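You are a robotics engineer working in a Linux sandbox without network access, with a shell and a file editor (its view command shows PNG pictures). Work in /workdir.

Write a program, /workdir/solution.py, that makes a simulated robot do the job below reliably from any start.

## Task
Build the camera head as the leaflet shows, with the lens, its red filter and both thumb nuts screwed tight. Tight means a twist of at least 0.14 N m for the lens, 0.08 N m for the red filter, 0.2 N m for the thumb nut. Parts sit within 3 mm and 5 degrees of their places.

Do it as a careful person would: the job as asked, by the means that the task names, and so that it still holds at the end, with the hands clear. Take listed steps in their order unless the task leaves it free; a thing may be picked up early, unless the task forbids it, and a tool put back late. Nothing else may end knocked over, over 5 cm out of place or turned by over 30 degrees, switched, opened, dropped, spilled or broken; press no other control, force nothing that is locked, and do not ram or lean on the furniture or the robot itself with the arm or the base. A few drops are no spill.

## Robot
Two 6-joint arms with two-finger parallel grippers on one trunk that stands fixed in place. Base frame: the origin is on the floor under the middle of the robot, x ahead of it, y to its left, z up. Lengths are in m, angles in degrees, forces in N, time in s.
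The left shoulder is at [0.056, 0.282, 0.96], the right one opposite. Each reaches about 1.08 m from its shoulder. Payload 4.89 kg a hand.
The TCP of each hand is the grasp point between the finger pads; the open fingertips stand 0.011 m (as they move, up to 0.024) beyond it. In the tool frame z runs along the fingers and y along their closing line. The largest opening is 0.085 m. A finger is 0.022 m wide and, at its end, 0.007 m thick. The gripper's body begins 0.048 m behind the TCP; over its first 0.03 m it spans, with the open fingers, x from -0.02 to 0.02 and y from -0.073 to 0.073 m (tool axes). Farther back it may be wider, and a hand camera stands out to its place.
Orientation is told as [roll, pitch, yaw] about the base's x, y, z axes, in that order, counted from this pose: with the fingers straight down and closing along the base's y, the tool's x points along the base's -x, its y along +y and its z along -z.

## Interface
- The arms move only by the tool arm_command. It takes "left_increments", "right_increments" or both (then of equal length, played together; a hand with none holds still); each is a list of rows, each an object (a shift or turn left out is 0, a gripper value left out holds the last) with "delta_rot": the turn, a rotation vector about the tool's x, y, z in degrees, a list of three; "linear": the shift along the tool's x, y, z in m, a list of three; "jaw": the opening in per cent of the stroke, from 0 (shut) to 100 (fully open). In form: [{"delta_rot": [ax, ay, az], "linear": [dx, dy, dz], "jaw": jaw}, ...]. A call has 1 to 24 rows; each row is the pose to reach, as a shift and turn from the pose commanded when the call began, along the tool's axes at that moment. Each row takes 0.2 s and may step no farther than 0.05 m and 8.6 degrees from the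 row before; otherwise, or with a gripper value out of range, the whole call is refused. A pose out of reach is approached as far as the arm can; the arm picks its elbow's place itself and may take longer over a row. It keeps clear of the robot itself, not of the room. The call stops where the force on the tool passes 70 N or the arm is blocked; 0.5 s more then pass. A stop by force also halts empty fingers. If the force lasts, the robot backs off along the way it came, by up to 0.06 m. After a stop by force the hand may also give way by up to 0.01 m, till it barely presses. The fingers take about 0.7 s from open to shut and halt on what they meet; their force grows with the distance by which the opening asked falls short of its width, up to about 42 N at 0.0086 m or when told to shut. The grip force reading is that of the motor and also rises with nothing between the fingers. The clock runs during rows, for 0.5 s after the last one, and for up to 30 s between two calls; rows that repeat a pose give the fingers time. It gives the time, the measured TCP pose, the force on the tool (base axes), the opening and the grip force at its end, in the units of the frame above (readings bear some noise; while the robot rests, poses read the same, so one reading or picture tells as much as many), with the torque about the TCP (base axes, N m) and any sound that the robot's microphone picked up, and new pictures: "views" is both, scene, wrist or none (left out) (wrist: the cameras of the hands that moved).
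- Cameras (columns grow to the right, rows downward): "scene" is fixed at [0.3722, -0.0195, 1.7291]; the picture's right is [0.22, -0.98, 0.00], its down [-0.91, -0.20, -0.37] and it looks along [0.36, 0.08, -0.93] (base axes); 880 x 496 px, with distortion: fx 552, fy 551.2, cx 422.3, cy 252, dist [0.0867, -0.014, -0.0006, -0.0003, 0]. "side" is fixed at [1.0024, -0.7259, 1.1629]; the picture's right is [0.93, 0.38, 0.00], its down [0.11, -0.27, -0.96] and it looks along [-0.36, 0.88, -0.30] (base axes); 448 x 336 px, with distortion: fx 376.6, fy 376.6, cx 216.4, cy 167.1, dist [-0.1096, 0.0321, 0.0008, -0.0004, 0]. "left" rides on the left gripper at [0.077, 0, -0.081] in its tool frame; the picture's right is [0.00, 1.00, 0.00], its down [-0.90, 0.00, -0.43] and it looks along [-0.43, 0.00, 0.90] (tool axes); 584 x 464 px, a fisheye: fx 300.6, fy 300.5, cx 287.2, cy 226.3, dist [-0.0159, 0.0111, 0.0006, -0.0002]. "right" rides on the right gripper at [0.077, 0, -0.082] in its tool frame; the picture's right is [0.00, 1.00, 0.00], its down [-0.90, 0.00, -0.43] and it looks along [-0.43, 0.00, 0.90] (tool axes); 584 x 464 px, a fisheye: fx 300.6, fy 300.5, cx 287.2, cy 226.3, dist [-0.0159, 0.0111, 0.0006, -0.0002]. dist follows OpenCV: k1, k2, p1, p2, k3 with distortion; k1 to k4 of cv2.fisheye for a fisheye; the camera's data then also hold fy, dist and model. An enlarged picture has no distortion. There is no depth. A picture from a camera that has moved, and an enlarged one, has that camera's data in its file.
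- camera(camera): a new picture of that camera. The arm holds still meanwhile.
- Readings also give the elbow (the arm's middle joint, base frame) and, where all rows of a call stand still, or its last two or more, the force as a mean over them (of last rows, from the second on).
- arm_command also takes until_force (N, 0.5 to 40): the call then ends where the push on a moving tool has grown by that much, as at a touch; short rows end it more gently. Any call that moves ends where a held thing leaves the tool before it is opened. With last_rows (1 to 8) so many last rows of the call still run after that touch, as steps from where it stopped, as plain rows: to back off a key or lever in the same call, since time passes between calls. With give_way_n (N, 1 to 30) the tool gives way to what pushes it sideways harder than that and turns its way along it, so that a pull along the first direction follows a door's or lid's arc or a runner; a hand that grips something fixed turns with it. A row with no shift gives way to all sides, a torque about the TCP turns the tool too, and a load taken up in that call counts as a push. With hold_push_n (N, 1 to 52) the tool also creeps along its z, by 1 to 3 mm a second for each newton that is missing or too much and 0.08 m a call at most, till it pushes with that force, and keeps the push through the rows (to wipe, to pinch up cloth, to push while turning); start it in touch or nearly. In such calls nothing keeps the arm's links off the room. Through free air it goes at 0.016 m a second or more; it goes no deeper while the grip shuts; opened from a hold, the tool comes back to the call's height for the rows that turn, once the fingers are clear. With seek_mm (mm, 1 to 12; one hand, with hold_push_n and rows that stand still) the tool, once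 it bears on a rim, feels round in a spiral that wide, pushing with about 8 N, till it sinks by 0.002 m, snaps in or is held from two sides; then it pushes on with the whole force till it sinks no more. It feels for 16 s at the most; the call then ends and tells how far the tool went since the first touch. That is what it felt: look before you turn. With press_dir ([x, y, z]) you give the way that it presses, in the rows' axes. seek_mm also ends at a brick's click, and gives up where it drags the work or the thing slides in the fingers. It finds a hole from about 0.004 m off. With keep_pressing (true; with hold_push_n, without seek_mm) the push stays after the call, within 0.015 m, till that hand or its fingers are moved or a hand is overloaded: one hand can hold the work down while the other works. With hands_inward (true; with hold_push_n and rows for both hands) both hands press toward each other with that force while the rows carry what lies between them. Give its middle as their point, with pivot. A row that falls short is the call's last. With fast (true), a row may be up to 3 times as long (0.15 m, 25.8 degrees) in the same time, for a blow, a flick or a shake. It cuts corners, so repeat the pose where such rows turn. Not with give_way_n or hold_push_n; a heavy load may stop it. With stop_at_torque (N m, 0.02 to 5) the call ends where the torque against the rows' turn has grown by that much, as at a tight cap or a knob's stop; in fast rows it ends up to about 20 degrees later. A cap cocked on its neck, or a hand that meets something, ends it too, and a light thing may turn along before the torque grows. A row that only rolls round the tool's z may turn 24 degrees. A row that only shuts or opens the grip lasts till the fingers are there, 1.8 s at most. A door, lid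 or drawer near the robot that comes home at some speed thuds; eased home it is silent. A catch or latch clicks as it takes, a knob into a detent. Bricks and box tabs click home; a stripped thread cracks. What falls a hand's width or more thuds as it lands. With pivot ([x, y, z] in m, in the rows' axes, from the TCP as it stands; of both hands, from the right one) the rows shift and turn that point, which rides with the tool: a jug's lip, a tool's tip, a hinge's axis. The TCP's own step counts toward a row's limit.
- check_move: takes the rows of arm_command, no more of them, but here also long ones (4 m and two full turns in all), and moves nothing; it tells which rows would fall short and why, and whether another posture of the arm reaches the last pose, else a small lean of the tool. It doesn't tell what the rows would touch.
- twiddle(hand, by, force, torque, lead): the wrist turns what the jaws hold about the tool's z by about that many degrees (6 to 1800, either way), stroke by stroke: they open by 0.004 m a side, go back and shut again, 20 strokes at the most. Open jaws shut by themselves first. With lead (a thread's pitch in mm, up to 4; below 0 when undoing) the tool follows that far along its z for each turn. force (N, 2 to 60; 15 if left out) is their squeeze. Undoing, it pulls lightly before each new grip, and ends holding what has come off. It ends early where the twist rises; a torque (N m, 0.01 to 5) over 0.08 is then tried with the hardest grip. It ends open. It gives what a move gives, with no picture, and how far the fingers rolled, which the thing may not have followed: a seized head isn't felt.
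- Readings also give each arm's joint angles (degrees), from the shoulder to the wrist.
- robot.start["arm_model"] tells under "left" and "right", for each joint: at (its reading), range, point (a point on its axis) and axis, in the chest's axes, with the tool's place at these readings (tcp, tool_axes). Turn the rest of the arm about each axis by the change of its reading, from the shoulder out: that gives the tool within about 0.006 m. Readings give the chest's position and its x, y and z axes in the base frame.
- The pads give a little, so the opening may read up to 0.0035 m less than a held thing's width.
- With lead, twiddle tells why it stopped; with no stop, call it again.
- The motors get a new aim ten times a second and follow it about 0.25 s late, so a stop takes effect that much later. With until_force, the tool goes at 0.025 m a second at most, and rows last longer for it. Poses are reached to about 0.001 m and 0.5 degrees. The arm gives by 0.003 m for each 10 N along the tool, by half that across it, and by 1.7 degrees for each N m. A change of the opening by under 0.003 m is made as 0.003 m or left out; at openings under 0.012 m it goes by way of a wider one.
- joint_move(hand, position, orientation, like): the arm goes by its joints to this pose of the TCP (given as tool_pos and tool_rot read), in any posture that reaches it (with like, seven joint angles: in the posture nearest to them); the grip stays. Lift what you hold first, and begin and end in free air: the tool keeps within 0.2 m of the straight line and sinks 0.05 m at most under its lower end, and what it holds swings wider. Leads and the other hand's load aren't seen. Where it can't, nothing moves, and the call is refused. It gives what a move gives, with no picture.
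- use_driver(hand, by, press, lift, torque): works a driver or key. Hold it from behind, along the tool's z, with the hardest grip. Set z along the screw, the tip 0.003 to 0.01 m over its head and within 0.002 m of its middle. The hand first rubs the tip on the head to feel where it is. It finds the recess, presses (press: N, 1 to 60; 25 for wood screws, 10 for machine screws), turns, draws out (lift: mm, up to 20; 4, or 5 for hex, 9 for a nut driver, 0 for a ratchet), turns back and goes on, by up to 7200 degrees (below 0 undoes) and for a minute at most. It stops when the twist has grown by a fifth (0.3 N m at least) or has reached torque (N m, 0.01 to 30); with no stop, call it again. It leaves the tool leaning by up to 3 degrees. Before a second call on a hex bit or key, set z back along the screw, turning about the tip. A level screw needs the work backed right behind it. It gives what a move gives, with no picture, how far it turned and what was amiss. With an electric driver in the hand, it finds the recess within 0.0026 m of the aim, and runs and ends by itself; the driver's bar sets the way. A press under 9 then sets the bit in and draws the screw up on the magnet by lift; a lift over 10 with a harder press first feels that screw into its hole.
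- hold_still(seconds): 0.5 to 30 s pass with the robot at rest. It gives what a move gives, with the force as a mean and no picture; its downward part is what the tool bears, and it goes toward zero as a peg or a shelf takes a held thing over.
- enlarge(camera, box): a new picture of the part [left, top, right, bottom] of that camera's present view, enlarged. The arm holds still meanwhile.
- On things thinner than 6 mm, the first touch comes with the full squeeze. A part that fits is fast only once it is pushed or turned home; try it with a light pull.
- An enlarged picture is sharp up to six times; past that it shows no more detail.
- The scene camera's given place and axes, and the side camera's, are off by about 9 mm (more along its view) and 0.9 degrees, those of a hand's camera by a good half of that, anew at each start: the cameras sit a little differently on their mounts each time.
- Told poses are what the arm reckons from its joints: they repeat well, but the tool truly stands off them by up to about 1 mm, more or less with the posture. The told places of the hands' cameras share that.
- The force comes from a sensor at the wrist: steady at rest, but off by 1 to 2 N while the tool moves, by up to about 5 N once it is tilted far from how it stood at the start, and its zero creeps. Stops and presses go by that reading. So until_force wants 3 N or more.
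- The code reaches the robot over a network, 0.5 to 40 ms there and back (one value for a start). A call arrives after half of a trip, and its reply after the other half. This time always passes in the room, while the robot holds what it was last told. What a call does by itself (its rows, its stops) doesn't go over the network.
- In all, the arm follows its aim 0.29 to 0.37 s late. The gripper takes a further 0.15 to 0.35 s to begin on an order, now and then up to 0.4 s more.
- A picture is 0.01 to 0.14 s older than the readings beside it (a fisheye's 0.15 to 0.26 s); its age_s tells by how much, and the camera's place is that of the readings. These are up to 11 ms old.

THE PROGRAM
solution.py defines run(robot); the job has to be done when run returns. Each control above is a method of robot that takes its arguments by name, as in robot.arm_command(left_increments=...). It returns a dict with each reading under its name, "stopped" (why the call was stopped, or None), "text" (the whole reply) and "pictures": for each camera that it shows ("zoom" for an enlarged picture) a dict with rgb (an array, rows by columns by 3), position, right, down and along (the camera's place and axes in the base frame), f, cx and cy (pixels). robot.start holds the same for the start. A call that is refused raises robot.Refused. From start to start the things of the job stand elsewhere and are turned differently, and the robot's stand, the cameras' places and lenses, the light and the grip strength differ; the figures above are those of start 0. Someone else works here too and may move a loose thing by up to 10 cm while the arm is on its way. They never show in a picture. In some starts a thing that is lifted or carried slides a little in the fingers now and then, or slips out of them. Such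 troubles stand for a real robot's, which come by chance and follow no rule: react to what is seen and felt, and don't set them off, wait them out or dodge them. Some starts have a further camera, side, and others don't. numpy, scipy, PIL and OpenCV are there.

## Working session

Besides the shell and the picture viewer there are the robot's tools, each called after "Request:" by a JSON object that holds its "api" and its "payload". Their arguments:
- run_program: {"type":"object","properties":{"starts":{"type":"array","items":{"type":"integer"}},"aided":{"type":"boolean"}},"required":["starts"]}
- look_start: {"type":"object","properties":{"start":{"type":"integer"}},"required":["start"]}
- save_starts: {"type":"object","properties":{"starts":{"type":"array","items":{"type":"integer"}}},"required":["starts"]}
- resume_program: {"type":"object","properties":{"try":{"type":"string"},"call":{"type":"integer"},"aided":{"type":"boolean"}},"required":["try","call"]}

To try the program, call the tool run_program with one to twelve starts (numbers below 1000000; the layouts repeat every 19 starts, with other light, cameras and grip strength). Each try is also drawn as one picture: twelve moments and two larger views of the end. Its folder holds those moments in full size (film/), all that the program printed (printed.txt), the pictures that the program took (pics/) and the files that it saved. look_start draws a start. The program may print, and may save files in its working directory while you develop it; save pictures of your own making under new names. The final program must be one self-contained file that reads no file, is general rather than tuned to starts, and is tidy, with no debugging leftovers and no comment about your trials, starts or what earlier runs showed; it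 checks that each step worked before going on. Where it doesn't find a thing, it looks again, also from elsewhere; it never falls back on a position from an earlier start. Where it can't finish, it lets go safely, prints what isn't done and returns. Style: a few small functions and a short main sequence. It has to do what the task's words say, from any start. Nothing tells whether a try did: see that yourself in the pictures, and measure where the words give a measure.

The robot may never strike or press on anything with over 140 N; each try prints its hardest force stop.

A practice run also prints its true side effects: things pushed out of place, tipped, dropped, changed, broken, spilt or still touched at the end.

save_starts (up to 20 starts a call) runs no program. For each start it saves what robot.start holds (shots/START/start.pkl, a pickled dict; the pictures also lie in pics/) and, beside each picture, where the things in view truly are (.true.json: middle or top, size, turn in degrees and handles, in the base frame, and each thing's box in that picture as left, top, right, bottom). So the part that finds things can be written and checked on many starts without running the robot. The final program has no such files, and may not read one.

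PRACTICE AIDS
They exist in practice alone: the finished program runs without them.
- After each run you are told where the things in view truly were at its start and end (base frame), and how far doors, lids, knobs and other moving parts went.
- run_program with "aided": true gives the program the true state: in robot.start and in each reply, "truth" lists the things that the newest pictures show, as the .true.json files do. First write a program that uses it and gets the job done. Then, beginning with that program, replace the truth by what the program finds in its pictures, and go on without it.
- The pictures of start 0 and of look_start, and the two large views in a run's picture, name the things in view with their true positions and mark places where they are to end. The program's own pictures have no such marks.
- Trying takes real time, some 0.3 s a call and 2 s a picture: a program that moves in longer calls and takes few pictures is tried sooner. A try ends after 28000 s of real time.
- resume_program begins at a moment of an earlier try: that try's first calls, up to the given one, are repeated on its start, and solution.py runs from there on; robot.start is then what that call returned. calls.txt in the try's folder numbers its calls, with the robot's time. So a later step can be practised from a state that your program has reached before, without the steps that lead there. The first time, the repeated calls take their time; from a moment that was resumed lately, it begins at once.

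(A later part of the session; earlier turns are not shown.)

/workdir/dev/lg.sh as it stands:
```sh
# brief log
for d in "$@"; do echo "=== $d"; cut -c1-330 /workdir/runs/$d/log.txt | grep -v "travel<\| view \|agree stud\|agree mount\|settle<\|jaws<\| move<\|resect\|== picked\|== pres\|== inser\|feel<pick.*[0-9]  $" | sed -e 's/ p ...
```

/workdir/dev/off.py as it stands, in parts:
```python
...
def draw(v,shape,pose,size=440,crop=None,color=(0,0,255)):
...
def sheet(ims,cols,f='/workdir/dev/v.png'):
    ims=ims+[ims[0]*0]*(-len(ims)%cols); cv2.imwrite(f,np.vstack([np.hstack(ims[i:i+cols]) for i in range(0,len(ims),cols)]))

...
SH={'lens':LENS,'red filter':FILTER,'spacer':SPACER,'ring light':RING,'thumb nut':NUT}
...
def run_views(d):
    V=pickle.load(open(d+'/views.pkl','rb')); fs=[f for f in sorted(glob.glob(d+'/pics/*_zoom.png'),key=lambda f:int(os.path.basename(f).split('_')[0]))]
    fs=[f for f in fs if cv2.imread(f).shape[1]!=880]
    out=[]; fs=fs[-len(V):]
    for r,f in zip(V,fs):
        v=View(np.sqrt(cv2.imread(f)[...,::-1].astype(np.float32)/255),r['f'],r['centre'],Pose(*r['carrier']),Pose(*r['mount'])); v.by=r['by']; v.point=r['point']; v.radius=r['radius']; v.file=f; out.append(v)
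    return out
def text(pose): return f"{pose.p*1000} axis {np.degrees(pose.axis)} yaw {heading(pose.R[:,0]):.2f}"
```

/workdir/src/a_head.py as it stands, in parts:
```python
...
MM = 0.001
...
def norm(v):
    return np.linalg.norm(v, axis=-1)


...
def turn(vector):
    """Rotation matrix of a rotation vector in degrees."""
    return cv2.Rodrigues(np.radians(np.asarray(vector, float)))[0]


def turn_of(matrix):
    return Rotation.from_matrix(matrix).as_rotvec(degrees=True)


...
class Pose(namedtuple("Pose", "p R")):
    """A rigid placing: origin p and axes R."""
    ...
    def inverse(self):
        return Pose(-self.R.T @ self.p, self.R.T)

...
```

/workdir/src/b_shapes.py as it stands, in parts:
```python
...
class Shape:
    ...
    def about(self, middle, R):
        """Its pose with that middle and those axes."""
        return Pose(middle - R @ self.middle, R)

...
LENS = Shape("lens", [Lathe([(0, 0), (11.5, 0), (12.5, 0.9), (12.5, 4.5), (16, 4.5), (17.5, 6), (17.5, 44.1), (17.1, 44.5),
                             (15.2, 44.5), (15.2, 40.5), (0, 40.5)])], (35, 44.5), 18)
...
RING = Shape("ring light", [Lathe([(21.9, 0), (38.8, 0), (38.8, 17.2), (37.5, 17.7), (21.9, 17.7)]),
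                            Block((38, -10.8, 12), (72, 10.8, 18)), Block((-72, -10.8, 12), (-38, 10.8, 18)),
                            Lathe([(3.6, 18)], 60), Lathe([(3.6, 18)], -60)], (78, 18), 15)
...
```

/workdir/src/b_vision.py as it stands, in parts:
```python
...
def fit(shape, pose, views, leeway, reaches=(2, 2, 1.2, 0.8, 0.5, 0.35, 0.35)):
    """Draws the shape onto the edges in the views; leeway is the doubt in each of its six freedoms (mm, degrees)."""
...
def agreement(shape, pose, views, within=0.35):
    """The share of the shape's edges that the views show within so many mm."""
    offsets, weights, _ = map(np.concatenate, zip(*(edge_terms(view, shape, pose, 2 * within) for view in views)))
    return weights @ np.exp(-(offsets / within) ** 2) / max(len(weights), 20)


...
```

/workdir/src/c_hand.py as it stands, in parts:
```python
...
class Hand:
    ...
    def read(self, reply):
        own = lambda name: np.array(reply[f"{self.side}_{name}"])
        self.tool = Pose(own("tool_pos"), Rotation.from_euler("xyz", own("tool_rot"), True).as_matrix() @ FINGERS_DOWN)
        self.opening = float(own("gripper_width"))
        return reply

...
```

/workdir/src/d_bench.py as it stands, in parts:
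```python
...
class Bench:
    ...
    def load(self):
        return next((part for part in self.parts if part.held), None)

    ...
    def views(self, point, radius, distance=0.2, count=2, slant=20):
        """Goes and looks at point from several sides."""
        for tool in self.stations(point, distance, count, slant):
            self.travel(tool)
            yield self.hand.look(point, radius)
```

View /workdir/runs/020_start12/film.png

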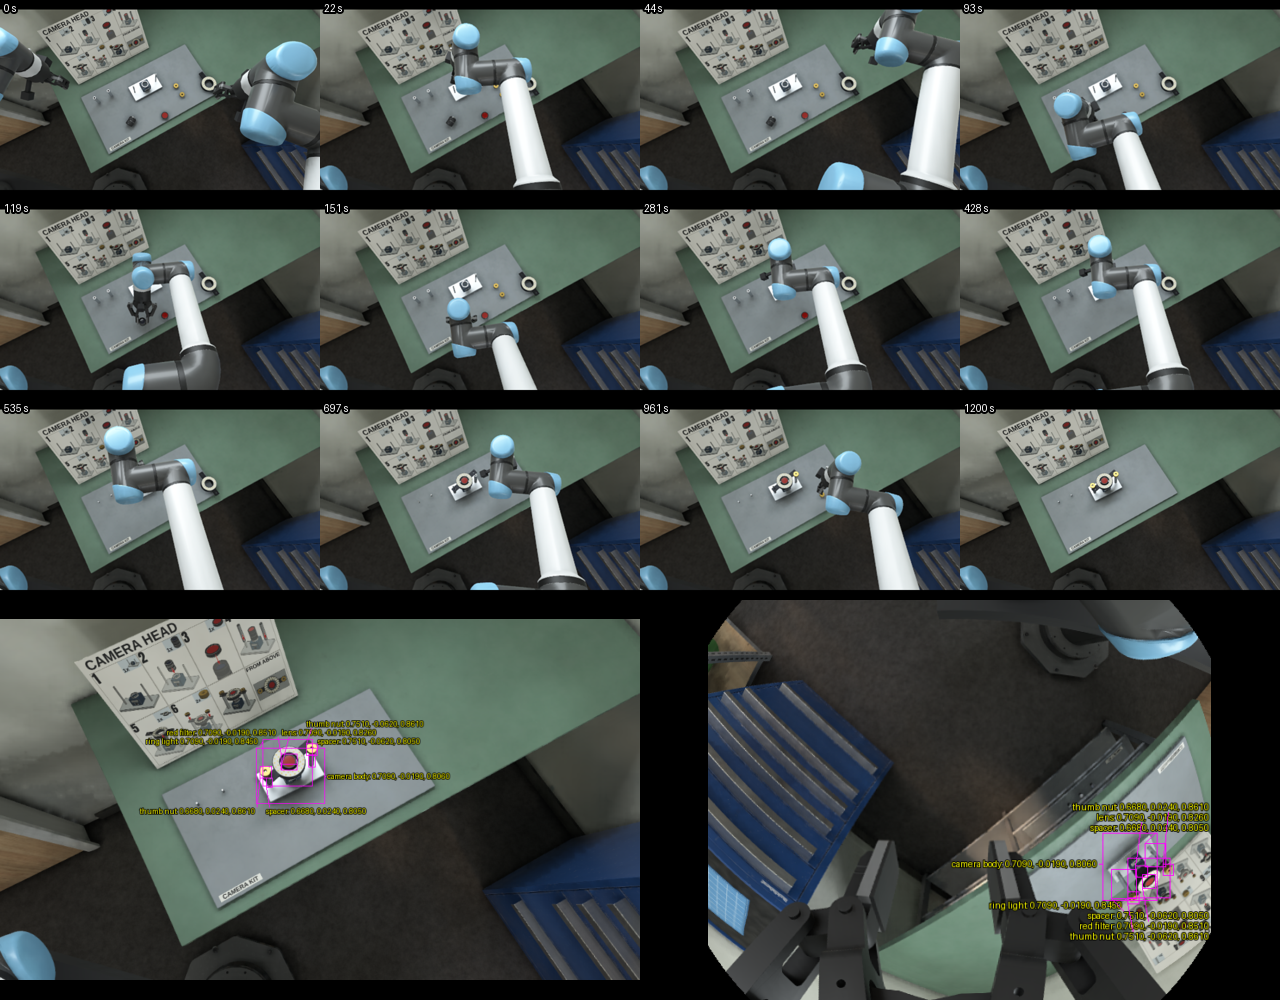

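```bash
cd /workdir; cat > /tmp/v.py <<'EOF'
exec(open('/workdir/dev/off.py').read())
V=run_views('runs/020_start12')
idx=[i for i,v in enumerate(V) if abs(v.radius-RING.reach-0.009)<0.002]
print([(i,V[i].by[:2]) for i in idx], len(V))
ims=[cv2.resize(cv2.imread(V[i].file),(640,640)) for i in idx[-3:]]+[cv2.resize(cv2.imread(V[-2].file),(640,640))]
sheet(ims,2)
EOF
python3 /tmp/v.py; grep -n "ring light" -A1 runs/020_start12/log.txt | cut -c1-200 | sed -n 1,5p; sed -n '/picked at call 25/,/installed ring/p' runs/020_start12/log.txt | cut -c1-190
```

```text
[(76, ['pick', 'fetch']), (79, ['pick', 'fetch']), (83, ['regard', 'present']), (87, ['confirm', 'install'])] 109
63:   survey [('spacer', [620.0, 131.0, 792.0]), ('spacer', [570.0, 180.0, 792.0]), ('ring light', [816.0, -327.0, 758.0]), ('thumb nut', [762.0, -168.0, 757.0]), ('thumb nut', [725.0, -211.0, 757.0])
64-== surveyed at call 44 cpu 25
--
346:      agree ring light 0.63
347:   measure ring light True [ 816.34 -326.48  758.41] tilt 0.0 [([0.817, -0.326, 0.759], 0, -131.0)]
== picked at call 254 cpu 49
#255 t644.5 travel<present<install  p[707.9 -20.7 900.6] r[0.2, 0.0, 44.4] F[0.7, -0.3, -1.2] M[0.03, 0.08, 0.02] w77.5 g23  
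#256 view 80 sight_body<present<install
#257 view 81 sight_marks<sight_body<present
      agree stud tip 0.77
#258 view 82 sight_marks<sight_body<present
      agree stud tip 0.76
      agree camera body 0.51
   resect 2 [0.12 0.02 0.13 0.02] [709.68 -18.97 749.8 ] axis [-0.   0.  57.3] yaw -45.86 
   body moved 0.28 [([0.71, -0.019, 0.806], 0, -46.0)]
#259 view 83 regard<present<install
      best ring light 0.51 [708.75 -20.03 879.86] axis [-0.27 -0.47 57.29] yaw 44.75
   held [-1.07 -0.16 20.74] axis [  0.53  -0.02 -57.29] yaw 179.64
== presented at call 259 cpu 52
#260 t652.2 move<insert<install  p[709.7 -18.  905.7] r[0.2, 0.5, -46.4] F[0.6, -0.5, -1.3] M[0.04, 0.09, 0.02] w77.3 g21  
#261 t653.9 move<settle<insert  p[708.7 -17.8 875.2] r[-0.5, 0.2, -46.4] F[0.1, -0.5, -0.7] M[0.05, 0.0, 0.03] w77.3 g21  
#262 t655.6 settle<insert<install  p[708.8 -18.9 875.6] r[0.1, 0.5, -45.9] F[0.7, -0.2, -1.0] M[0.02, 0.09, 0.02] w77.3 g20  
#263 t657.2 settle<insert<install  p[709.9 -18.3 875.6] r[0.1, 0.5, -45.9] F[0.7, 0.0, -1.4] M[-0.01, 0.09, 0.02] w77.3 g21  
#264 t658.7 settle<insert<install  p[708.9 -17.9 875.9] r[0.1, 0.5, -45.9] F[0.7, 0.2, -1.3] M[-0.03, 0.09, 0.03] w77.3 g21  
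#265 t660.2 settle<insert<install  p[709.  -17.8 875.7] r[0.1, 0.5, -45.9] F[0.3, -0.1, -0.7] M[-0.01, 0.03, 0.03] w77.3 g21  
#266 t661.4 feel<insert<install {'until_force': 4} p[709.1 -17.8 871.7] r[0.1, 0.5, -45.9] F[0.6, -0.1, 1.1] M[-0.02, 0.02, 0.04] w77.3 g21 row 3: TOUCH; cp now lies on the row's line, as fa
#267 t662.4 feel<insert<install {'until_force': 4} p[709.  -17.8 871.7] r[0.1, 0.5, -45.9] F[0.7, -0.2, 1.4] M[0.01, 0.04, 0.03] w77.3 g21 row 2: TOUCH; cp now lies on the row's line, as far
#268 t677.4 insert<install<persist {'hold_push_n': 6, 'seek_mm': 2} p[709.2 -17.8 853.7] r[0.2, 0.8, -44.7] F[0.5, -0.4, 1.1] M[0.01, 0.05, 0.05] w75.7 g22 row 4: it sank and bears again, or
   TEXT ['the right tool went since the first touch: [0.0, 0.0, -0.0176]', 'stopped in row 4 (right hand): it sank and bears again, or is held from two sides; the commanded pose is now the m
#269 t678.3 feel<insert<install {'until_force': 4} p[709.3 -17.9 853.6] r[0.2, 0.8, -44.7] F[0.2, -0.1, 2.8] M[-0.02, 0.03, 0.04] w75.7 g22  
   inserted [-0.25  0.4  83.05] axis [ 0.28 -0.22 57.29] yaw 1.52
== inserted at call 269 cpu 52
#270 t679.6 jaws<let_go<install  p[709.3 -17.6 852.7] r[0.2, 0.8, -44.7] F[0.7, -0.2, 0.2] M[0.01, 0.09, 0.03] w85.1 g0  
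#271 t681.7 move<let_go<install  p[709.9 -18.5 897.5] r[0.2, 0.8, -44.7] F[0.8, -0.4, -0.3] M[0.06, 0.09, 0.02] w85.1 g0  
#272 t685.6 travel<confirm<install  p[709.1 -18.4 914.7] r[0.0, -0.1, 44.1] F[0.5, -0.3, -0.1] M[0.03, 0.06, 0.01] w85.1 g0  
#273 view 84 sight_body<confirm<install
#274 view 85 sight_marks<sight_body<confirm
      agree stud tip 0.76
#275 view 86 sight_marks<sight_body<confirm
      agree stud tip 0.76
      agree camera body 0.61
   resect 2 [0.01 0.   0.01 0.  ] [709.45 -19.18 749.8 ] axis [-0.   0.  57.3] yaw -45.87 
   body moved 0.31 [([0.71, -0.019, 0.806], 0, -46.0)]
#276 view 87 confirm<install<persist
      best ring light 0.39 [709.21 -19.42 837.35] axis [ 0.53  1.12 57.28] yaw -45.75
   confirmed [709.45 -19.18 835.8 ] axis [-0.   0.  57.3] yaw -45.87 [([0.71, -0.018, 0.845], 0, 149.0)]
== installed ring light at call 276 cpu 55
```

View /workdir/dev/v.png

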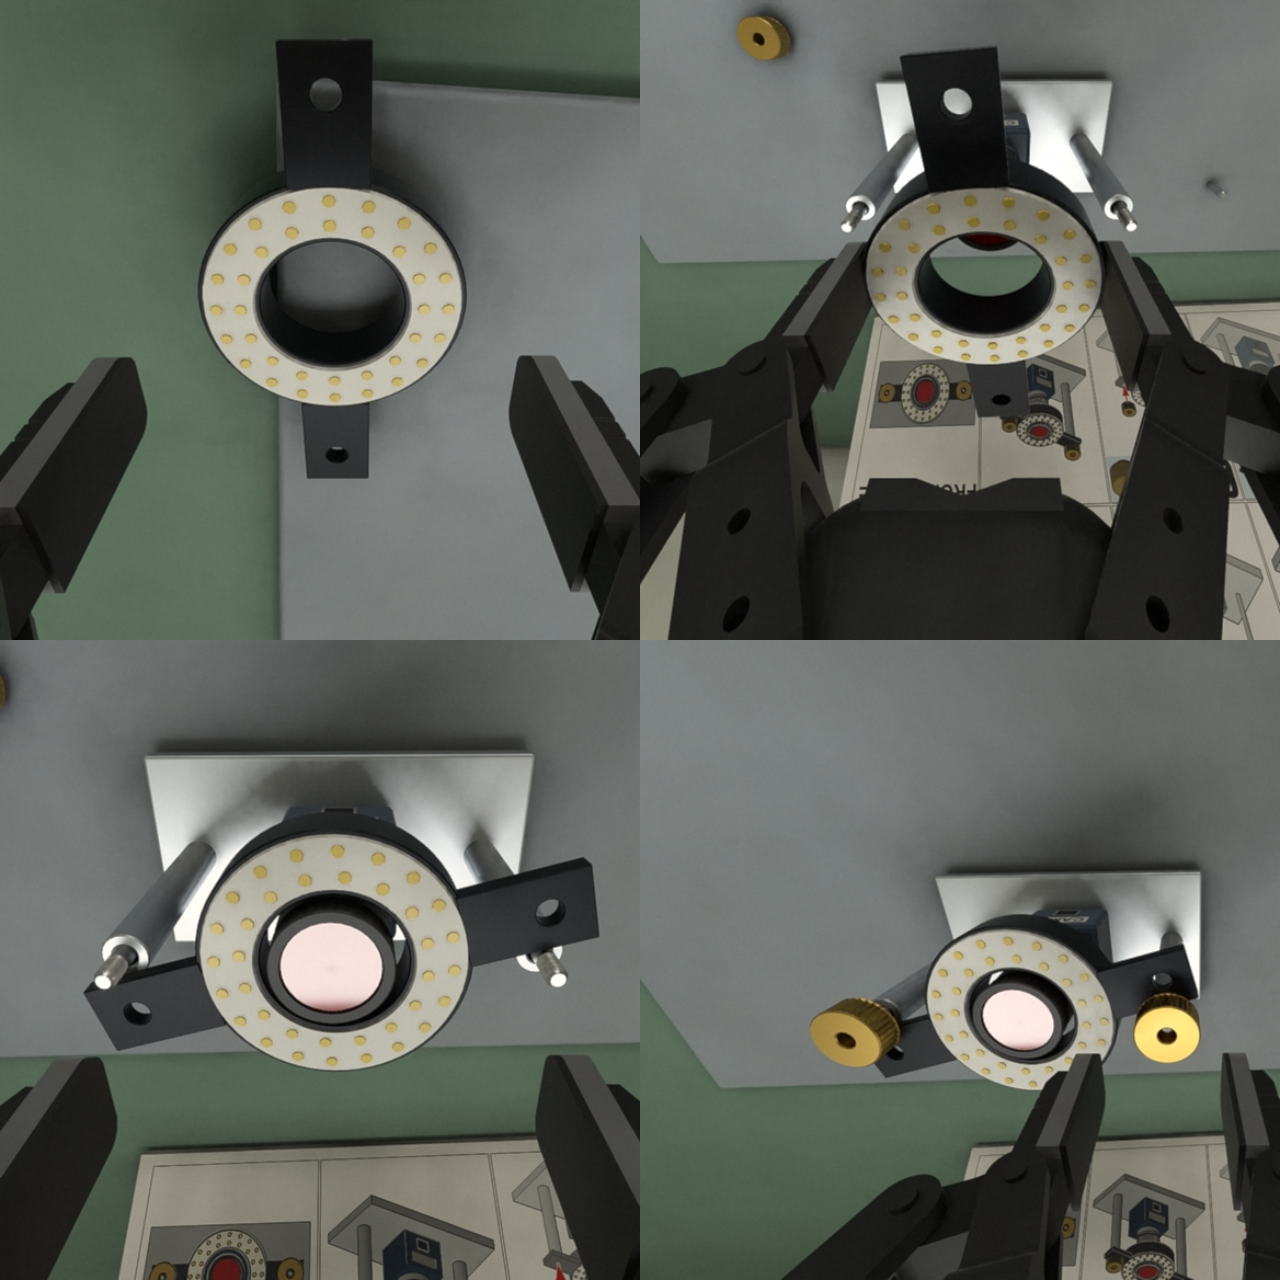

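```bash
cd /workdir; bash dev/lg.sh 020_start0 | cut -c1-200 | grep -v "agree\|== inst\|picked\|body moved"; cat > dev/t13.py <<'EOF'
exec(open('/workdir/dev/off.py').read())
for d in sys.argv[1:]:
    V=run_views(d); R=pickle.load(open(d+'/views.pkl','rb')); S=pickle.load(open(d+'/states.pkl','rb'))
    for i,v in enumerate(V):
        if v.by[0]!='regard': continue
        st=S[max(c for c in S if c<R[i]['call'])]
        name,_,held=next(p for p in st['parts'] if p[2]); shape=SH[name]; last=v.carrier@Pose(*held)
        t0=time.time(); out=[]
        for drop,tilt,yaw in product((0,3,6,-3,10,14),(0,7,-7,15,-15),(0,6,-6) if shape is RING else (0,)):
            g=shape.about(last(shape.middle)-Z*drop*MM,last.R@turn(Y*tilt)@turn(Z*yaw))
            p=fit(shape,g,[v],(1,0.3,1,0.3,2,2*(shape is RING))); r=last.inverse()@p
            out.append((agreement(shape,p,[v]),np.r_[(r(shape.middle)-shape.middle)*1000,turn_of(r.R)],(drop,tilt,yaw)))
        print(d,i,name,'%.1fs'%(time.time()-t0),'first %.2f'%out[0][0],out[0][1])
        shown=[]
        for s,r,g in sorted(out,key=lambda o:-o[0]):
            if len(shown)<3 and all(norm(r-q)>1.5 for q in shown): shown.append(r); print('      %.2f'%s,r,g,sum(norm(o[1]-r)<1 for o in out))
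EOF
python3 dev/t13.py runs/020_start12 runs/020_start0
```

```text
=== 020_start0
   bench right [695.  45. 750.] axis [ 0.   0.  57.3] yaw -42.82 [727.5  80.  750. ] axis [ 0.   0.  57.3] yaw -41.41 [896.73 238.3  739.8 ] axis [18.98 21.46 49.62] yaw -41.49
   survey [('spacer', [647.0, 244.0, 793.0]), ('spacer', [595.0, 291.0, 793.0]), ('ring light', [947.0, 46.0, 759.0]), ('thumb nut', [858.0, -58.0, 758.0]), ('thumb nut', [603.0, 16.0, 758.0]), ('red 
== surveyed at call 45 cpu 23
   measure lens True [650.29 -42.28 768.58] tilt 94.1 [([0.651, -0.047, 0.768], 90, -87.0)]
   grip False open 49 lean 44 [-27.19   0.    36.83] axis [ 43.89  -0.   -36.83] yaw -90.00
      best lens 0.44 [692.23 -71.35 769.15] axis [ 2.48 -1.63 57.22] yaw -29.92
   held [-29.26   0.24  43.  ] axis [ 41.96  -0.2  -39.02] yaw 179.99
#73 t132.1 feel<lower<set_down {'until_force': 4} F[0.5, -1.0, -0.5] M[0.1, -0.03, -0.11] w35.7 g41  
   measure lens True [694.25 -72.46 771.88] tilt 179.9 [([0.694, -0.073, 0.772], 180, -30.0)]
   grip False open 49 lean 40 [-16.82   0.    -8.68] axis [36.83  0.   43.89] yaw 57.27
      best lens 0.82 [714.13 -83.79 792.69] axis [-49.85  28.25   0.09] yaw 31.47
   held [-17.67   0.15  -9.04] axis [36.94 -0.28 43.8 ] yaw 0.00
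#98 t200.0 feel<lower<set_down {'until_force': 4} F[0.5, -1.3, 0.5] M[0.15, -0.04, -0.19] w35.3 g42 row 5: TOUCH
   measure lens True [694.47 -73.96 767.45] tilt 90.0 [([0.694, -0.074, 0.768], 90, -120.0)]
   grip False open 49 lean 40 [-27.19   0.    36.83] axis [ 43.89  -0.   -36.83] yaw -90.00
      best lens 0.84 [693.82 -72.03 774.58] axis [ 1.65 -0.8  57.27] yaw -29.78
   held [-26.84   0.19  38.73] axis [ 42.8   -0.35 -38.09] yaw 179.98
#126 t249.6 feel<lower<set_down {'until_force': 4} F[0.8, -0.4, 0.9] M[0.08, 0.08, -0.04] w34.7 g42 row 5: TOUCH
   measure lens True [695.99 -73.88 772.05] tilt 0.0 [([0.696, -0.074, 0.772], 0, -166.0)]
   grip True open 49 lean 0 [ 0.   -0.   49.51] axis [ -0.    0.  -57.3] yaw -160.00
      best lens 0.74 [742.49  94.91 883.82] axis [ 0.36  0.08 57.29] yaw 47.30
   held [ 0.29  0.04 49.88] axis [ -0.32  -0.06 -57.29] yaw -180.00
#154 t291.1 feel<insert<install {'until_force': 4} F[0.0, -0.2, -0.3] M[0.01, 0.0, 0.0] w35.3 g42 row 3: TOUCH
   inserted [-0.03  0.34 56.92] axis [-0.14 -0.08 57.3 ] yaw 89.96
#155 t359.6 twiddle {'by': 1800.0, 'lead': 0.8, 'torque': 0.1} F[-0.1, 0.1, 0.3] M[-0.02, -0.01, -0.02] w52.2 g0  {'r': 1070.0, 'strokes': 7}
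#156 t397.9 twiddle {'by': 1360.0000000000018, 'lead': 0.8, 'torque': 0.1} F[0.6, -0.2, -0.3] M[0.01, 0.07, -0.04] w52.5 g0 TWIST {'r': 307.0, 'strokes': 4}
#157 t410.9 twiddle {'by': 22.0, 'lead': 0.8, 'torque': 0.2} F[0.6, 0.6, -0.3] M[-0.11, 0.08, -0.03] w53.2 g0 TWIST {'r': 0.0, 'strokes': 2}
      best lens 0.87 [742.77  94.58 803.64] axis [-0.16  0.04 57.3 ] yaw -43.32
   confirmed [742.76  94.64 803.6 ] axis [-0.   0.  57.3] yaw -43.32 [([0.743, 0.095, 0.826], 0, -134.0)]
   measure red filter True [494.51  82.36 756.05] tilt 0.0 [([0.495, 0.082, 0.756], 0, -88.0)]
   grip True open 50 lean 0 [ 0.   0.  27.4] axis [  0.    0.  -57.3] yaw -140.00
      best red filter 0.82 [743.92  94.81 883.17] axis [ 0.57  0.43 57.29] yaw 46.72
   held [-1.   -0.02 28.72] axis [ -0.6   -0.   -57.29] yaw -180.00
#188 t456.5 feel<insert<install {'until_force': 4} F[-0.9, 0.8, 0.6] M[-0.16, -0.15, -0.02] w35.7 g41 row 3: TOUCH
   inserted [-0.26  0.49 96.68] axis [-0.1  0.1 57.3] yaw 90.06
#189 t532.7 twiddle {'by': 1800.0, 'lead': 0.75, 'torque': 0.1} F[-0.1, 0.5, 0.2] M[-0.11, 0.01, -0.02] w52.2 g0 TWIST {'r': 1018.0, 'strokes': 8}
#190 t546.0 twiddle {'by': 22.0, 'lead': 0.75, 'torque': 0.14} F[0.0, 0.6, 0.2] M[-0.1, 0.01, -0.04] w52.2 g0 TWIST {'r': 1.0, 'strokes': 2}
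      best red filter 0.88 [742.67  94.7  844.38] axis [ 0.43  0.5  57.29] yaw -43.89
   confirmed [742.46  94.44 844.5 ] axis [-0.   0.  57.3] yaw -43.89 [([0.743, 0.094, 0.851], 0, -80.0)]
   measure spacer True [647.97 242.63 791.7 ] tilt 0.0 [([0.648, 0.243, 0.793], 0, -43.0), ([0.597, 0.29, 0.793], 0, -43.0)]
   grip True open 28 lean 0 [ 0.   -0.   84.36] axis [ -0.   -0.  -57.3] yaw -30.00
      best spacer 0.79 [786.04  53.14 885.13] axis [-0.62 -0.11 57.29] yaw 46.15
   held [-0.88 -0.17 84.17] axis [  0.3    0.18 -57.29] yaw 180.00
#222 t593.3 feel<insert<install {'until_force': 4} F[0.4, 0.0, 1.2] M[0.0, 0.01, -0.02] w13.6 g42 row 5: TOUCH
#223 t594.2 feel<insert<install {'until_force': 4} F[0.5, 0.3, 1.4] M[0.01, 0.01, -0.02] w13.6 g42 row 2: TOUCH
#224 t604.3 insert<install<persist {'hold_push_n': 6, 'seek_mm': 2} F[0.1, 0.2, 0.4] M[0.03, 0.03, -0.01] w13.6 g42  {'the right tool went since the first touch': [0.0013, 0.0007, -0.0799]}
   TEXT ['the right tool went since the first touch: [0.0013, 0.0007, -0.0799]']
#225 t605.9 feel<insert<install {'until_force': 4} F[-0.6, 0.4, 1.5] M[-0.08, -0.04, -0.03] w13.6 g42 row 4: TOUCH
   inserted [60.31  0.21 10.92] axis [-0.08  0.8  57.29] yaw 89.95
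      best spacer 0.87 [785.9   52.36 760.37] axis [-0.09  0.01 57.3 ] yaw -43.95
   confirmed [785.87  52.46 761.7 ] axis [-0.   0.  57.3] yaw -43.95 [([0.785, 0.052, 0.805], 0, -31.0), ([0.597, 0.29, 0.793], 0, -43.0)]
   measure spacer True [596.39 290.21 792.59] tilt 0.0 [([0.785, 0.052, 0.805], 0, -31.0), ([0.597, 0.29, 0.793], 0, -43.0)]
   grip True open 28 lean 0 [ 0.    0.   84.36] axis [  0.    0.  -57.3] yaw -90.00
      best spacer 0.82 [699.37 136.81 884.49] axis [ 0.12 -0.15 57.3 ] yaw 45.79
   held [-0.79  0.15 84.91] axis [  0.13  -0.14 -57.3 ] yaw -180.00
#260 t657.9 feel<insert<install {'until_force': 4} F[0.3, 0.1, 1.0] M[0.04, 0.05, -0.03] w14.0 g42 row 22: TOUCH
   inserted [-60.12   0.3   11.38] axis [ 0.24 -0.03 57.3 ] yaw 90.24
      best spacer 0.85 [699.65 135.52 760.56] axis [-0.09  0.01 57.3 ] yaw -43.91
   confirmed [699.19 135.79 761.7 ] axis [-0.   0.  57.3] yaw -43.91 [([0.785, 0.052, 0.805], 0, -31.0), ([0.699, 0.135, 0.805], 0, -42.0)]
   measure ring light True [946.34  47.12 758.25] tilt 0.0 [([0.946, 0.047, 0.759], 0, 4.0)]
   grip False open 85 lean 30 [11.25  0.   18.49] axis [-28.65   0.   -49.62] yaw -168.49
      best ring light 0.61 [515.81 145.99 774.59] axis [ 0.31 -0.31 57.29] yaw 35.06
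   held [11.55 -0.29 18.86] axis [-28.65  -0.09 -49.62] yaw -168.51
#295 t712.7 feel<lower<set_down {'until_force': 4} F[0.5, -1.0, -2.1] M[0.32, -0.09, 0.07] w76.3 g41 row 5: TOUCH
   measure ring light True [515.66 146.16 758.52] tilt 0.0 [([0.516, 0.146, 0.759], 0, 34.0)]
   grip True open 85 lean 0 [ 0.   -0.   16.15] axis [ -0.    0.  -57.3] yaw -180.00
      best ring light 0.68 [742.83  93.52 884.46] axis [-0.26 -0.04 57.3 ] yaw 45.66
   held [ 0.49 -0.06 16.84] axis [  0.12   0.15 -57.3 ] yaw -179.66
#326 t763.8 feel<insert<install {'until_force': 4} F[-0.2, 0.3, 0.7] M[-0.09, 0.02, -0.03] w78.0 g41 row 5: TOUCH
   inserted [-0.15  0.26 85.35] axis [-0.02 -0.05 57.3 ] yaw -0.06
      best ring light 0.69 [742.39  94.5  835.5 ] axis [ 0.4   0.59 57.29] yaw -43.88
   confirmed [742.41  94.44 835.7 ] axis [-0.   0.  57.3] yaw -43.89 [([0.743, 0.094, 0.845], 0, -44.0)]
   measure thumb nut True [857.77 -59.04 756.83] tilt 0.0 [([0.602, 0.016, 0.757], 0, 64.0), ([0.858, -0.059, 0.757], 0, -167.0)]
   grip True open 39 lean 0 [-0.   0.  27.9] axis [ -0.   -0.  -57.3] yaw -160.00
      best thumb nut 0.86 [785.8   52.5  884.66] axis [-0.29 -0.34 57.29] yaw 45.90
   held [ 0.21  0.05 28.04] axis [  0.16   0.01 -57.3 ] yaw -180.00
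#366 t826.7 feel<insert<install {'until_force': 4} F[-0.2, 0.3, 0.4] M[-0.09, 0.02, -0.02] w24.8 g42 row 4: TOUCH
   inserted [ 59.83   0.48 109.26] axis [ 0.29 -0.06 57.3 ] yaw 89.83
#367 t891.9 twiddle {'by': 1800.0, 'lead': 1.0, 'torque': 0.1} F[0.4, 0.1, 0.4] M[-0.05, 0.08, -0.02] w37.4 g0  {'r': 1070.0, 'strokes': 7}
#368 t954.6 twiddle {'by': 1800.0, 'lead': 1.0, 'torque': 0.1} F[-0.1, -0.1, 0.5] M[-0.03, 0.01, -0.05] w37.1 g0  {'r': 900.0, 'strokes': 6}
#369 t988.5 twiddle {'by': 1800.0, 'lead': 1.0, 'torque': 0.1} F[0.4, 0.1, 0.6] M[-0.04, 0.06, -0.04] w36.4 g0 TWIST {'r': 182.0, 'strokes': 4}
#370 t1001.7 twiddle {'by': 22.0, 'lead': 1.0, 'torque': 0.26} F[0.1, -0.2, 0.2] M[-0.01, 0.02, -0.02] w36.4 g0 TWIST {'r': 12.0, 'strokes': 2}
      best thumb nut 0.94 [785.32  51.37 853.82] axis [-0.04  0.18 57.3 ] yaw -44.59
   confirmed [785.44  51.12 853.7 ] axis [-0.  -0.  57.3] yaw -44.59 [([0.602, 0.016, 0.757], 0, 64.0), ([0.785, 0.051, 0.861], 0, -162.0)]
   measure thumb nut True [601.92  15.77 757.81] tilt 0.0 [([0.602, 0.016, 0.757], 0, 64.0), ([0.785, 0.051, 0.861], 0, -162.0)]
   grip True open 39 lean 0 [ 0.   0.  27.9] axis [  0.    0.  -57.3] yaw -150.00
      best thumb nut 0.87 [700.46 135.55 884.07] axis [-0.24  0.02 57.3 ] yaw 45.51
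   held [-0.52  0.04 28.33] axis [  0.19   0.07 -57.3 ] yaw -180.00
#405 t1058.5 feel<insert<install {'until_force': 4} F[0.2, 0.2, 0.8] M[-0.03, 0.05, -0.03] w24.8 g41 row 4: TOUCH
   inserted [-60.36   0.07 109.66] axis [-0.07 -0.19 57.3 ] yaw 90.22
#406 t1123.1 twiddle {'by': 1800.0, 'lead': 1.0, 'torque': 0.1} F[0.2, -0.3, 0.1] M[0.01, 0.05, -0.04] w37.4 g0  {'r': 1060.0, 'strokes': 7}
#407 t1185.9 twiddle {'by': 1800.0, 'lead': 1.0, 'torque': 0.1} F[0.5, 0.1, 0.3] M[-0.05, 0.09, -0.04] w37.1 g0  {'r': 900.0, 'strokes': 6}
#408 t1220.0 twiddle {'by': 1800.0, 'lead': 1.0, 'torque': 0.1} F[0.5, 0.3, 0.2] M[-0.09, 0.08, -0.04] w36.4 g0 TWIST {'r': 204.0, 'strokes': 4}
#409 t1233.4 twiddle {'by': 22.0, 'lead': 1.0, 'torque': 0.26} F[0.4, 0.1, 0.3] M[-0.05, 0.07, -0.03] w37.1 g0 TWIST {'r': 12.0, 'strokes': 2}
      best thumb nut 0.94 [698.71 136.28 853.69] axis [ 0.02  0.11 57.3 ] yaw -43.67
   confirmed [698.79 136.1  853.7 ] axis [ 0.   0.  57.3] yaw -43.67 [([0.699, 0.136, 0.861], 0, 60.0), ([0.786, 0.054, 0.861], 0, -161.0)]
== recover at call 413 cpu 106
#414 t1243.8 rest<recover<recover {'seconds': 1} F[0.6, 0.4, 0.3] M[-0.1, 0.11, -0.04] w37.1 g0  
runs/020_start12 29 lens 1.5s first 0.81 [-0.19 -0.1  -0.56  0.01  0.49 -0.  ]
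      0.85 [ 0.01 -0.08 -0.33  0.01 -0.03 -0.  ] (-3, 0, 0) 3
      0.76 [ 0.86 -0.15 -0.14 -0.23 -2.47 -0.01] (0, -7, 0) 1
      0.67 [ 0.92 -0.21 -1.06 -0.11 -3.79 -0.01] (3, -7, 0) 1
runs/020_start12 36 lens 1.6s first 0.80 [ 0.29 -0.06 -0.07  0.05  0.47 -0.  ]
      0.80 [ 0.29 -0.06 -0.07  0.05  0.47 -0.  ] (0, 0, 0) 1
      0.69 [ 0.97 -0.14 -0.74  0.03  3.33 -0.  ] (0, 7, 0) 1
      0.66 [-0.99  0.06  1.23 -0.14 -3.55 -0.01] (0, -7, 0) 2
runs/020_start12 47 red filter 1.5s first 0.77 [ 0.33 -0.11 -0.23  0.35 -0.26  0.  ]
      0.77 [ 0.33 -0.11 -0.23  0.35 -0.26  0.  ] (0, 0, 0) 2
      0.58 [ 1.08 -0.27 -2.05  0.27  1.55 -0.  ] (3, 0, 0) 1
      0.57 [ 0.18 -0.22 -1.    0.22  2.61 -0.01] (0, 7, 0) 1
runs/020_start12 58 spacer 1.6s first 0.73 [ 0.64 -0.18  0.26 -0.25 -0.34  0.  ]
      0.73 [ 0.64 -0.18  0.26 -0.25 -0.34  0.  ] (0, 0, 0) 2
      0.62 [ 1.53 -0.38 -5.99  0.72  7.13 -0.04] (6, 7, 0) 1
      0.62 [ 1.38 -0.32 -3.1   0.34  4.25 -0.02] (3, 7, 0) 1
runs/020_start12 69 spacer 1.5s first 0.50 [ 0.91  0.24 -0.83  0.66  0.19  0.  ]
      0.65 [  0.84   0.42 -15.96   0.77   1.53   0.  ] (14, 0, 0) 1
      0.63 [  0.12   0.56 -16.02   0.16  -2.75   0.01] (14, -7, 0) 1
      0.56 [  0.39   0.4  -13.02   0.77   2.5    0.01] (10, 0, 0) 1
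runs/020_start12 83 ring light 6.2s first 0.26 [-0.23 -0.04 -1.26 -0.05 -1.26  0.47]
      0.64 [ 0.07 -0.16 -4.34 -0.02 -0.07  4.49] (3, 0, 6) 2
      0.52 [ 0.03 -0.16 -4.43  0.05 -0.54 -6.23] (3, 0, -6) 2
      0.51 [ 0.09 -0.17 -4.5   0.02 -0.63  0.23] (6, 0, 0) 2
runs/020_start12 94 thumb nut 1.6s first 0.88 [ 0.33 -0.09 -0.15  0.18 -0.27  0.  ]
      0.88 [ 0.48 -0.11 -0.32  0.14 -0.39  0.  ] (3, 0, 0) 8
      0.71 [-0.56  0.1   0.87 -0.01  3.11 -0.  ] (-3, 7, 0) 1
      0.49 [  0.34  -0.02  -0.47  -0.07 -12.01  -0.01] (0, -15, 0) 1
runs/020_start12 106 thumb nut 1.5s first 0.90 [ 0.01 -0.02  0.35 -0.15 -0.31 -0.  ]
      0.90 [ 0.01 -0.02  0.35 -0.15 -0.31 -0.  ] (0, 0, 0) 7
      0.70 [ 0.32 -0.04  0.1  -0.02  2.44  0.  ] (3, 7, 0) 1
      0.52 [ 0.02  0.05  2.09 -0.1  -5.44 -0.01] (-3, -7, 0) 1
runs/020_start0 29 lens 1.6s first 0.39 [-0.01 -0.2  -1.3   0.05 -0.03 -0.  ]
      0.44 [-1.87  0.16 -5.47  0.19  3.05 -0.  ] (6, 0, 0) 1
      0.42 [-0.08 -0.13  2.81  0.04  5.9  -0.  ] (-3, 7, 0) 1
      0.42 [-1.09  0.28 -7.99 -0.21 -4.21 -0.01] (10, -7, 0) 1
runs/020_start0 33 lens 1.5s first 0.82 [-0.34  0.04 -0.01  0.06  0.12  0.  ]
      0.82 [-0.07  0.06 -0.04  0.07 -0.04  0.  ] (-3, 0, 0) 6
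      0.55 [-2.4  -0.05  0.91 -0.15  3.72  0.01] (6, 7, 0) 1
      0.53 [-14.17  -0.05  -0.4    0.04  -0.91   0.  ] (14, -7, 0) 2
runs/020_start0 37 lens 1.5s first 0.84 [-0.69  0.05 -0.47  0.02  1.71  0.  ]
      0.85 [-0.48  0.06 -0.21  0.04  1.16 -0.  ] (-3, 0, 0) 3
      0.80 [ 0.44  0.02  0.22  0.03 -1.45  0.  ] (0, -7, 0) 1
      0.69 [ 0.32  0.03 -0.97 -0.04 -2.51 -0.  ] (3, -7, 0) 1
runs/020_start0 44 lens 1.7s first 0.74 [-0.15  0.01 -0.26  0.06  0.02 -0.  ]
      0.74 [-0.15  0.01 -0.26  0.06  0.02 -0.  ] (0, 0, 0) 1
      0.64 [ 1.    0.05 -1.57  0.03  3.97 -0.  ] (0, 7, 0) 1
      0.52 [ 1.47  0.02 -3.56 -0.1   1.13  0.  ] (3, 0, 0) 1
runs/020_start0 55 red filter 1.5s first 0.82 [ 1.24 -0.02 -1.05  0.2   0.7  -0.  ]
      0.82 [ 1.24 -0.02 -1.05  0.2   0.7  -0.  ] (0, 0, 0) 3
      0.65 [ 0.1   0.03  0.59  0.04  3.55 -0.  ] (-3, 7, 0) 1
      0.51 [ 1.18 -0.01 -3.8   0.01  6.91 -0.  ] (3, 7, 0) 1
runs/020_start0 66 spacer 1.4s first 0.79 [ 0.83 -0.03  0.42 -0.28 -0.4   0.  ]
      0.79 [ 0.83 -0.03  0.42 -0.28 -0.4   0.  ] (0, 0, 0) 1
      0.69 [ 0.98 -0.06 -2.86 -0.31  4.61  0.02] (3, 7, 0) 1
      0.68 [-1.    0.06 -0.55 -0.5  -3.56 -0.03] (0, -7, 0) 1
runs/020_start0 77 spacer 1.5s first 0.82 [ 0.47  0.04 -0.55  0.24 -0.03 -0.  ]
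      0.82 [ 0.47  0.04 -0.55  0.24 -0.03 -0.  ] (0, 0, 0) 1
      0.70 [ 1.16  0.03  1.38  0.21  2.12 -0.  ] (-3, 0, 0) 1
      0.70 [ 1.16  0.09 -4.29 -0.02  4.81  0.  ] (3, 7, 0) 1
runs/020_start0 85 ring light 6.0s first 0.61 [ 0.16 -0.28 -0.02  0.02 -0.1   0.19]
      0.61 [ 0.16 -0.28 -0.02  0.02 -0.1   0.19] (0, 0, 0) 1
      0.46 [-0.09 -0.16  0.13 -0.06 -0.14  7.17] (0, 0, 6) 1
      0.45 [ 0.31 -0.29  0.01  0.06 -0.16 -6.7 ] (0, 0, -6) 1
runs/020_start0 92 ring light 6.0s first 0.68 [ 0.24 -0.04 -0.75 -0.05 -0.22  0.02]
      0.68 [ 0.24 -0.04 -0.75 -0.05 -0.22  0.02] (0, 0, 0) 2
      0.56 [-0.07 -0.12  0.49  0.06  0.87  0.14] (-3, 0, 0) 1
      0.54 [ 0.22 -0.04 -0.78 -0.06 -0.35  7.14] (0, 0, 6) 2
runs/020_start0 103 thumb nut 1.5s first 0.86 [-0.31  0.05 -0.04 -0.21 -0.36 -0.  ]
      0.86 [-0.17  0.06 -0.19 -0.16 -0.63 -0.  ] (0, -7, 0) 5
      0.75 [-0.49  0.    0.19 -0.    1.34  0.  ] (0, 7, 0) 1
      0.70 [ 0.98  0.12 -1.32 -0.02  1.5   0.  ] (3, 7, 0) 1
runs/020_start0 112 thumb nut 1.6s first 0.87 [ 0.73  0.05 -0.68 -0.27 -0.29  0.  ]
      0.87 [ 0.93  0.07 -0.91 -0.22 -0.45 -0.  ] (3, 0, 0) 6
      0.72 [ 0.81  0.02 -0.78  0.05  2.38 -0.  ] (3, 7, 0) 1
      0.67 [-0.25  0.06  0.47  0.    3.35  0.  ] (-3, 7, 0) 1
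```

```bash
cd /workdir; sed -n '/== surveyed/,/== picked/p' runs/020_start0/log.txt | cut -c1-200 | grep -v settle; cat > /tmp/v.py <<'EOF'
exec(open('/workdir/dev/off.py').read())
V=run_views('runs/020_start0'); S=pickle.load(open('runs/020_start0/states.pkl','rb'))
st=S[sorted(S)[1]]; P=Pose(*[p for p in st['parts'] if p[0]=='lens'][0][1]); print(text(P))
st=S[sorted(S)[0]]; print(text(Pose(*[p for p in st['parts'] if p[0]=='lens'][0][1])))
sheet([draw(V[i],LENS,P,440,1.5) for i in (26,27,28)],3)
EOF
python3 /tmp/v.py
```

```text
== surveyed at call 45 cpu 23
#46 t83.3 travel<views<measure  p[670.3 -36.2 893.3] r[0.0, -9.9, 14.8] F[0.3, 0.5, -0.5] M[-0.06, 0.01, -0.02] w85.1 g0  
#47 view 26 views<measure<locate
#48 t87.0 travel<views<measure  p[650.1 -20.3 893.8] r[0.0, -9.9, 89.8] F[0.6, -0.1, -0.7] M[0.02, 0.08, -0.01] w85.1 g0  
#49 view 27 views<measure<locate
      agree lens 0.25
      agree lens 0.16
      agree lens 0.38
      agree lens 0.24
      agree lens 0.29
   measure lens True [650.29 -42.28 768.58] tilt 94.1 [([0.651, -0.047, 0.768], 90, -87.0)]
   grip False open 49 lean 44 [-27.19   0.    36.83] axis [ 43.89  -0.   -36.83] yaw -90.00
#50 t93.1 jaws<pick<fetch  p[650.1 -20.4 893.8] r[0.0, -9.9, 90.3] F[0.8, -0.2, -0.2] M[0.03, 0.1, -0.01] w49.3 g0  
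#51 t95.5 travel<pick<fetch  p[653.3 -97.4 810.7] r[0.2, -44.1, 92.9] F[0.8, -1.4, -3.4] M[0.48, 0.06, 0.04] w49.3 g0  
#52 view 28 pick<fetch<install
      agree lens 0.41
#57 t103.3 feel<pick<fetch {'until_force': 6} p[651.3 -65.1 778.7] r[-0.4, -44.1, 93.3] F[0.6, -1.8, -3.5] M[0.53, 0.02, 0.02] w49.3 g0  
#64 t114.4 jaws<pick<fetch  p[651.1 -65.6 778.9] r[0.1, -44.0, 93.2] F[0.7, -2.4, -3.5] M[0.62, 0.07, 0.03] w35.7 g41  
#65 t116.4 move<lift<pick  p[651.2 -65.6 818.7] r[0.1, -43.9, 93.2] F[1.1, -2.2, -4.7] M[0.6, 0.09, 0.05] w35.7 g41  
   picked [-27.05   0.01  37.17] axis [ 43.97  -0.02 -36.73] yaw 180.00
== picked at call 65 cpu 27
[648.88 -20.18 770.95] axis [  3.21 -57.06  -4.12] yaw 3.21
[649.07 -20.11 773.25] axis [  2.45 -57.19  -2.45] yaw 2.45
```

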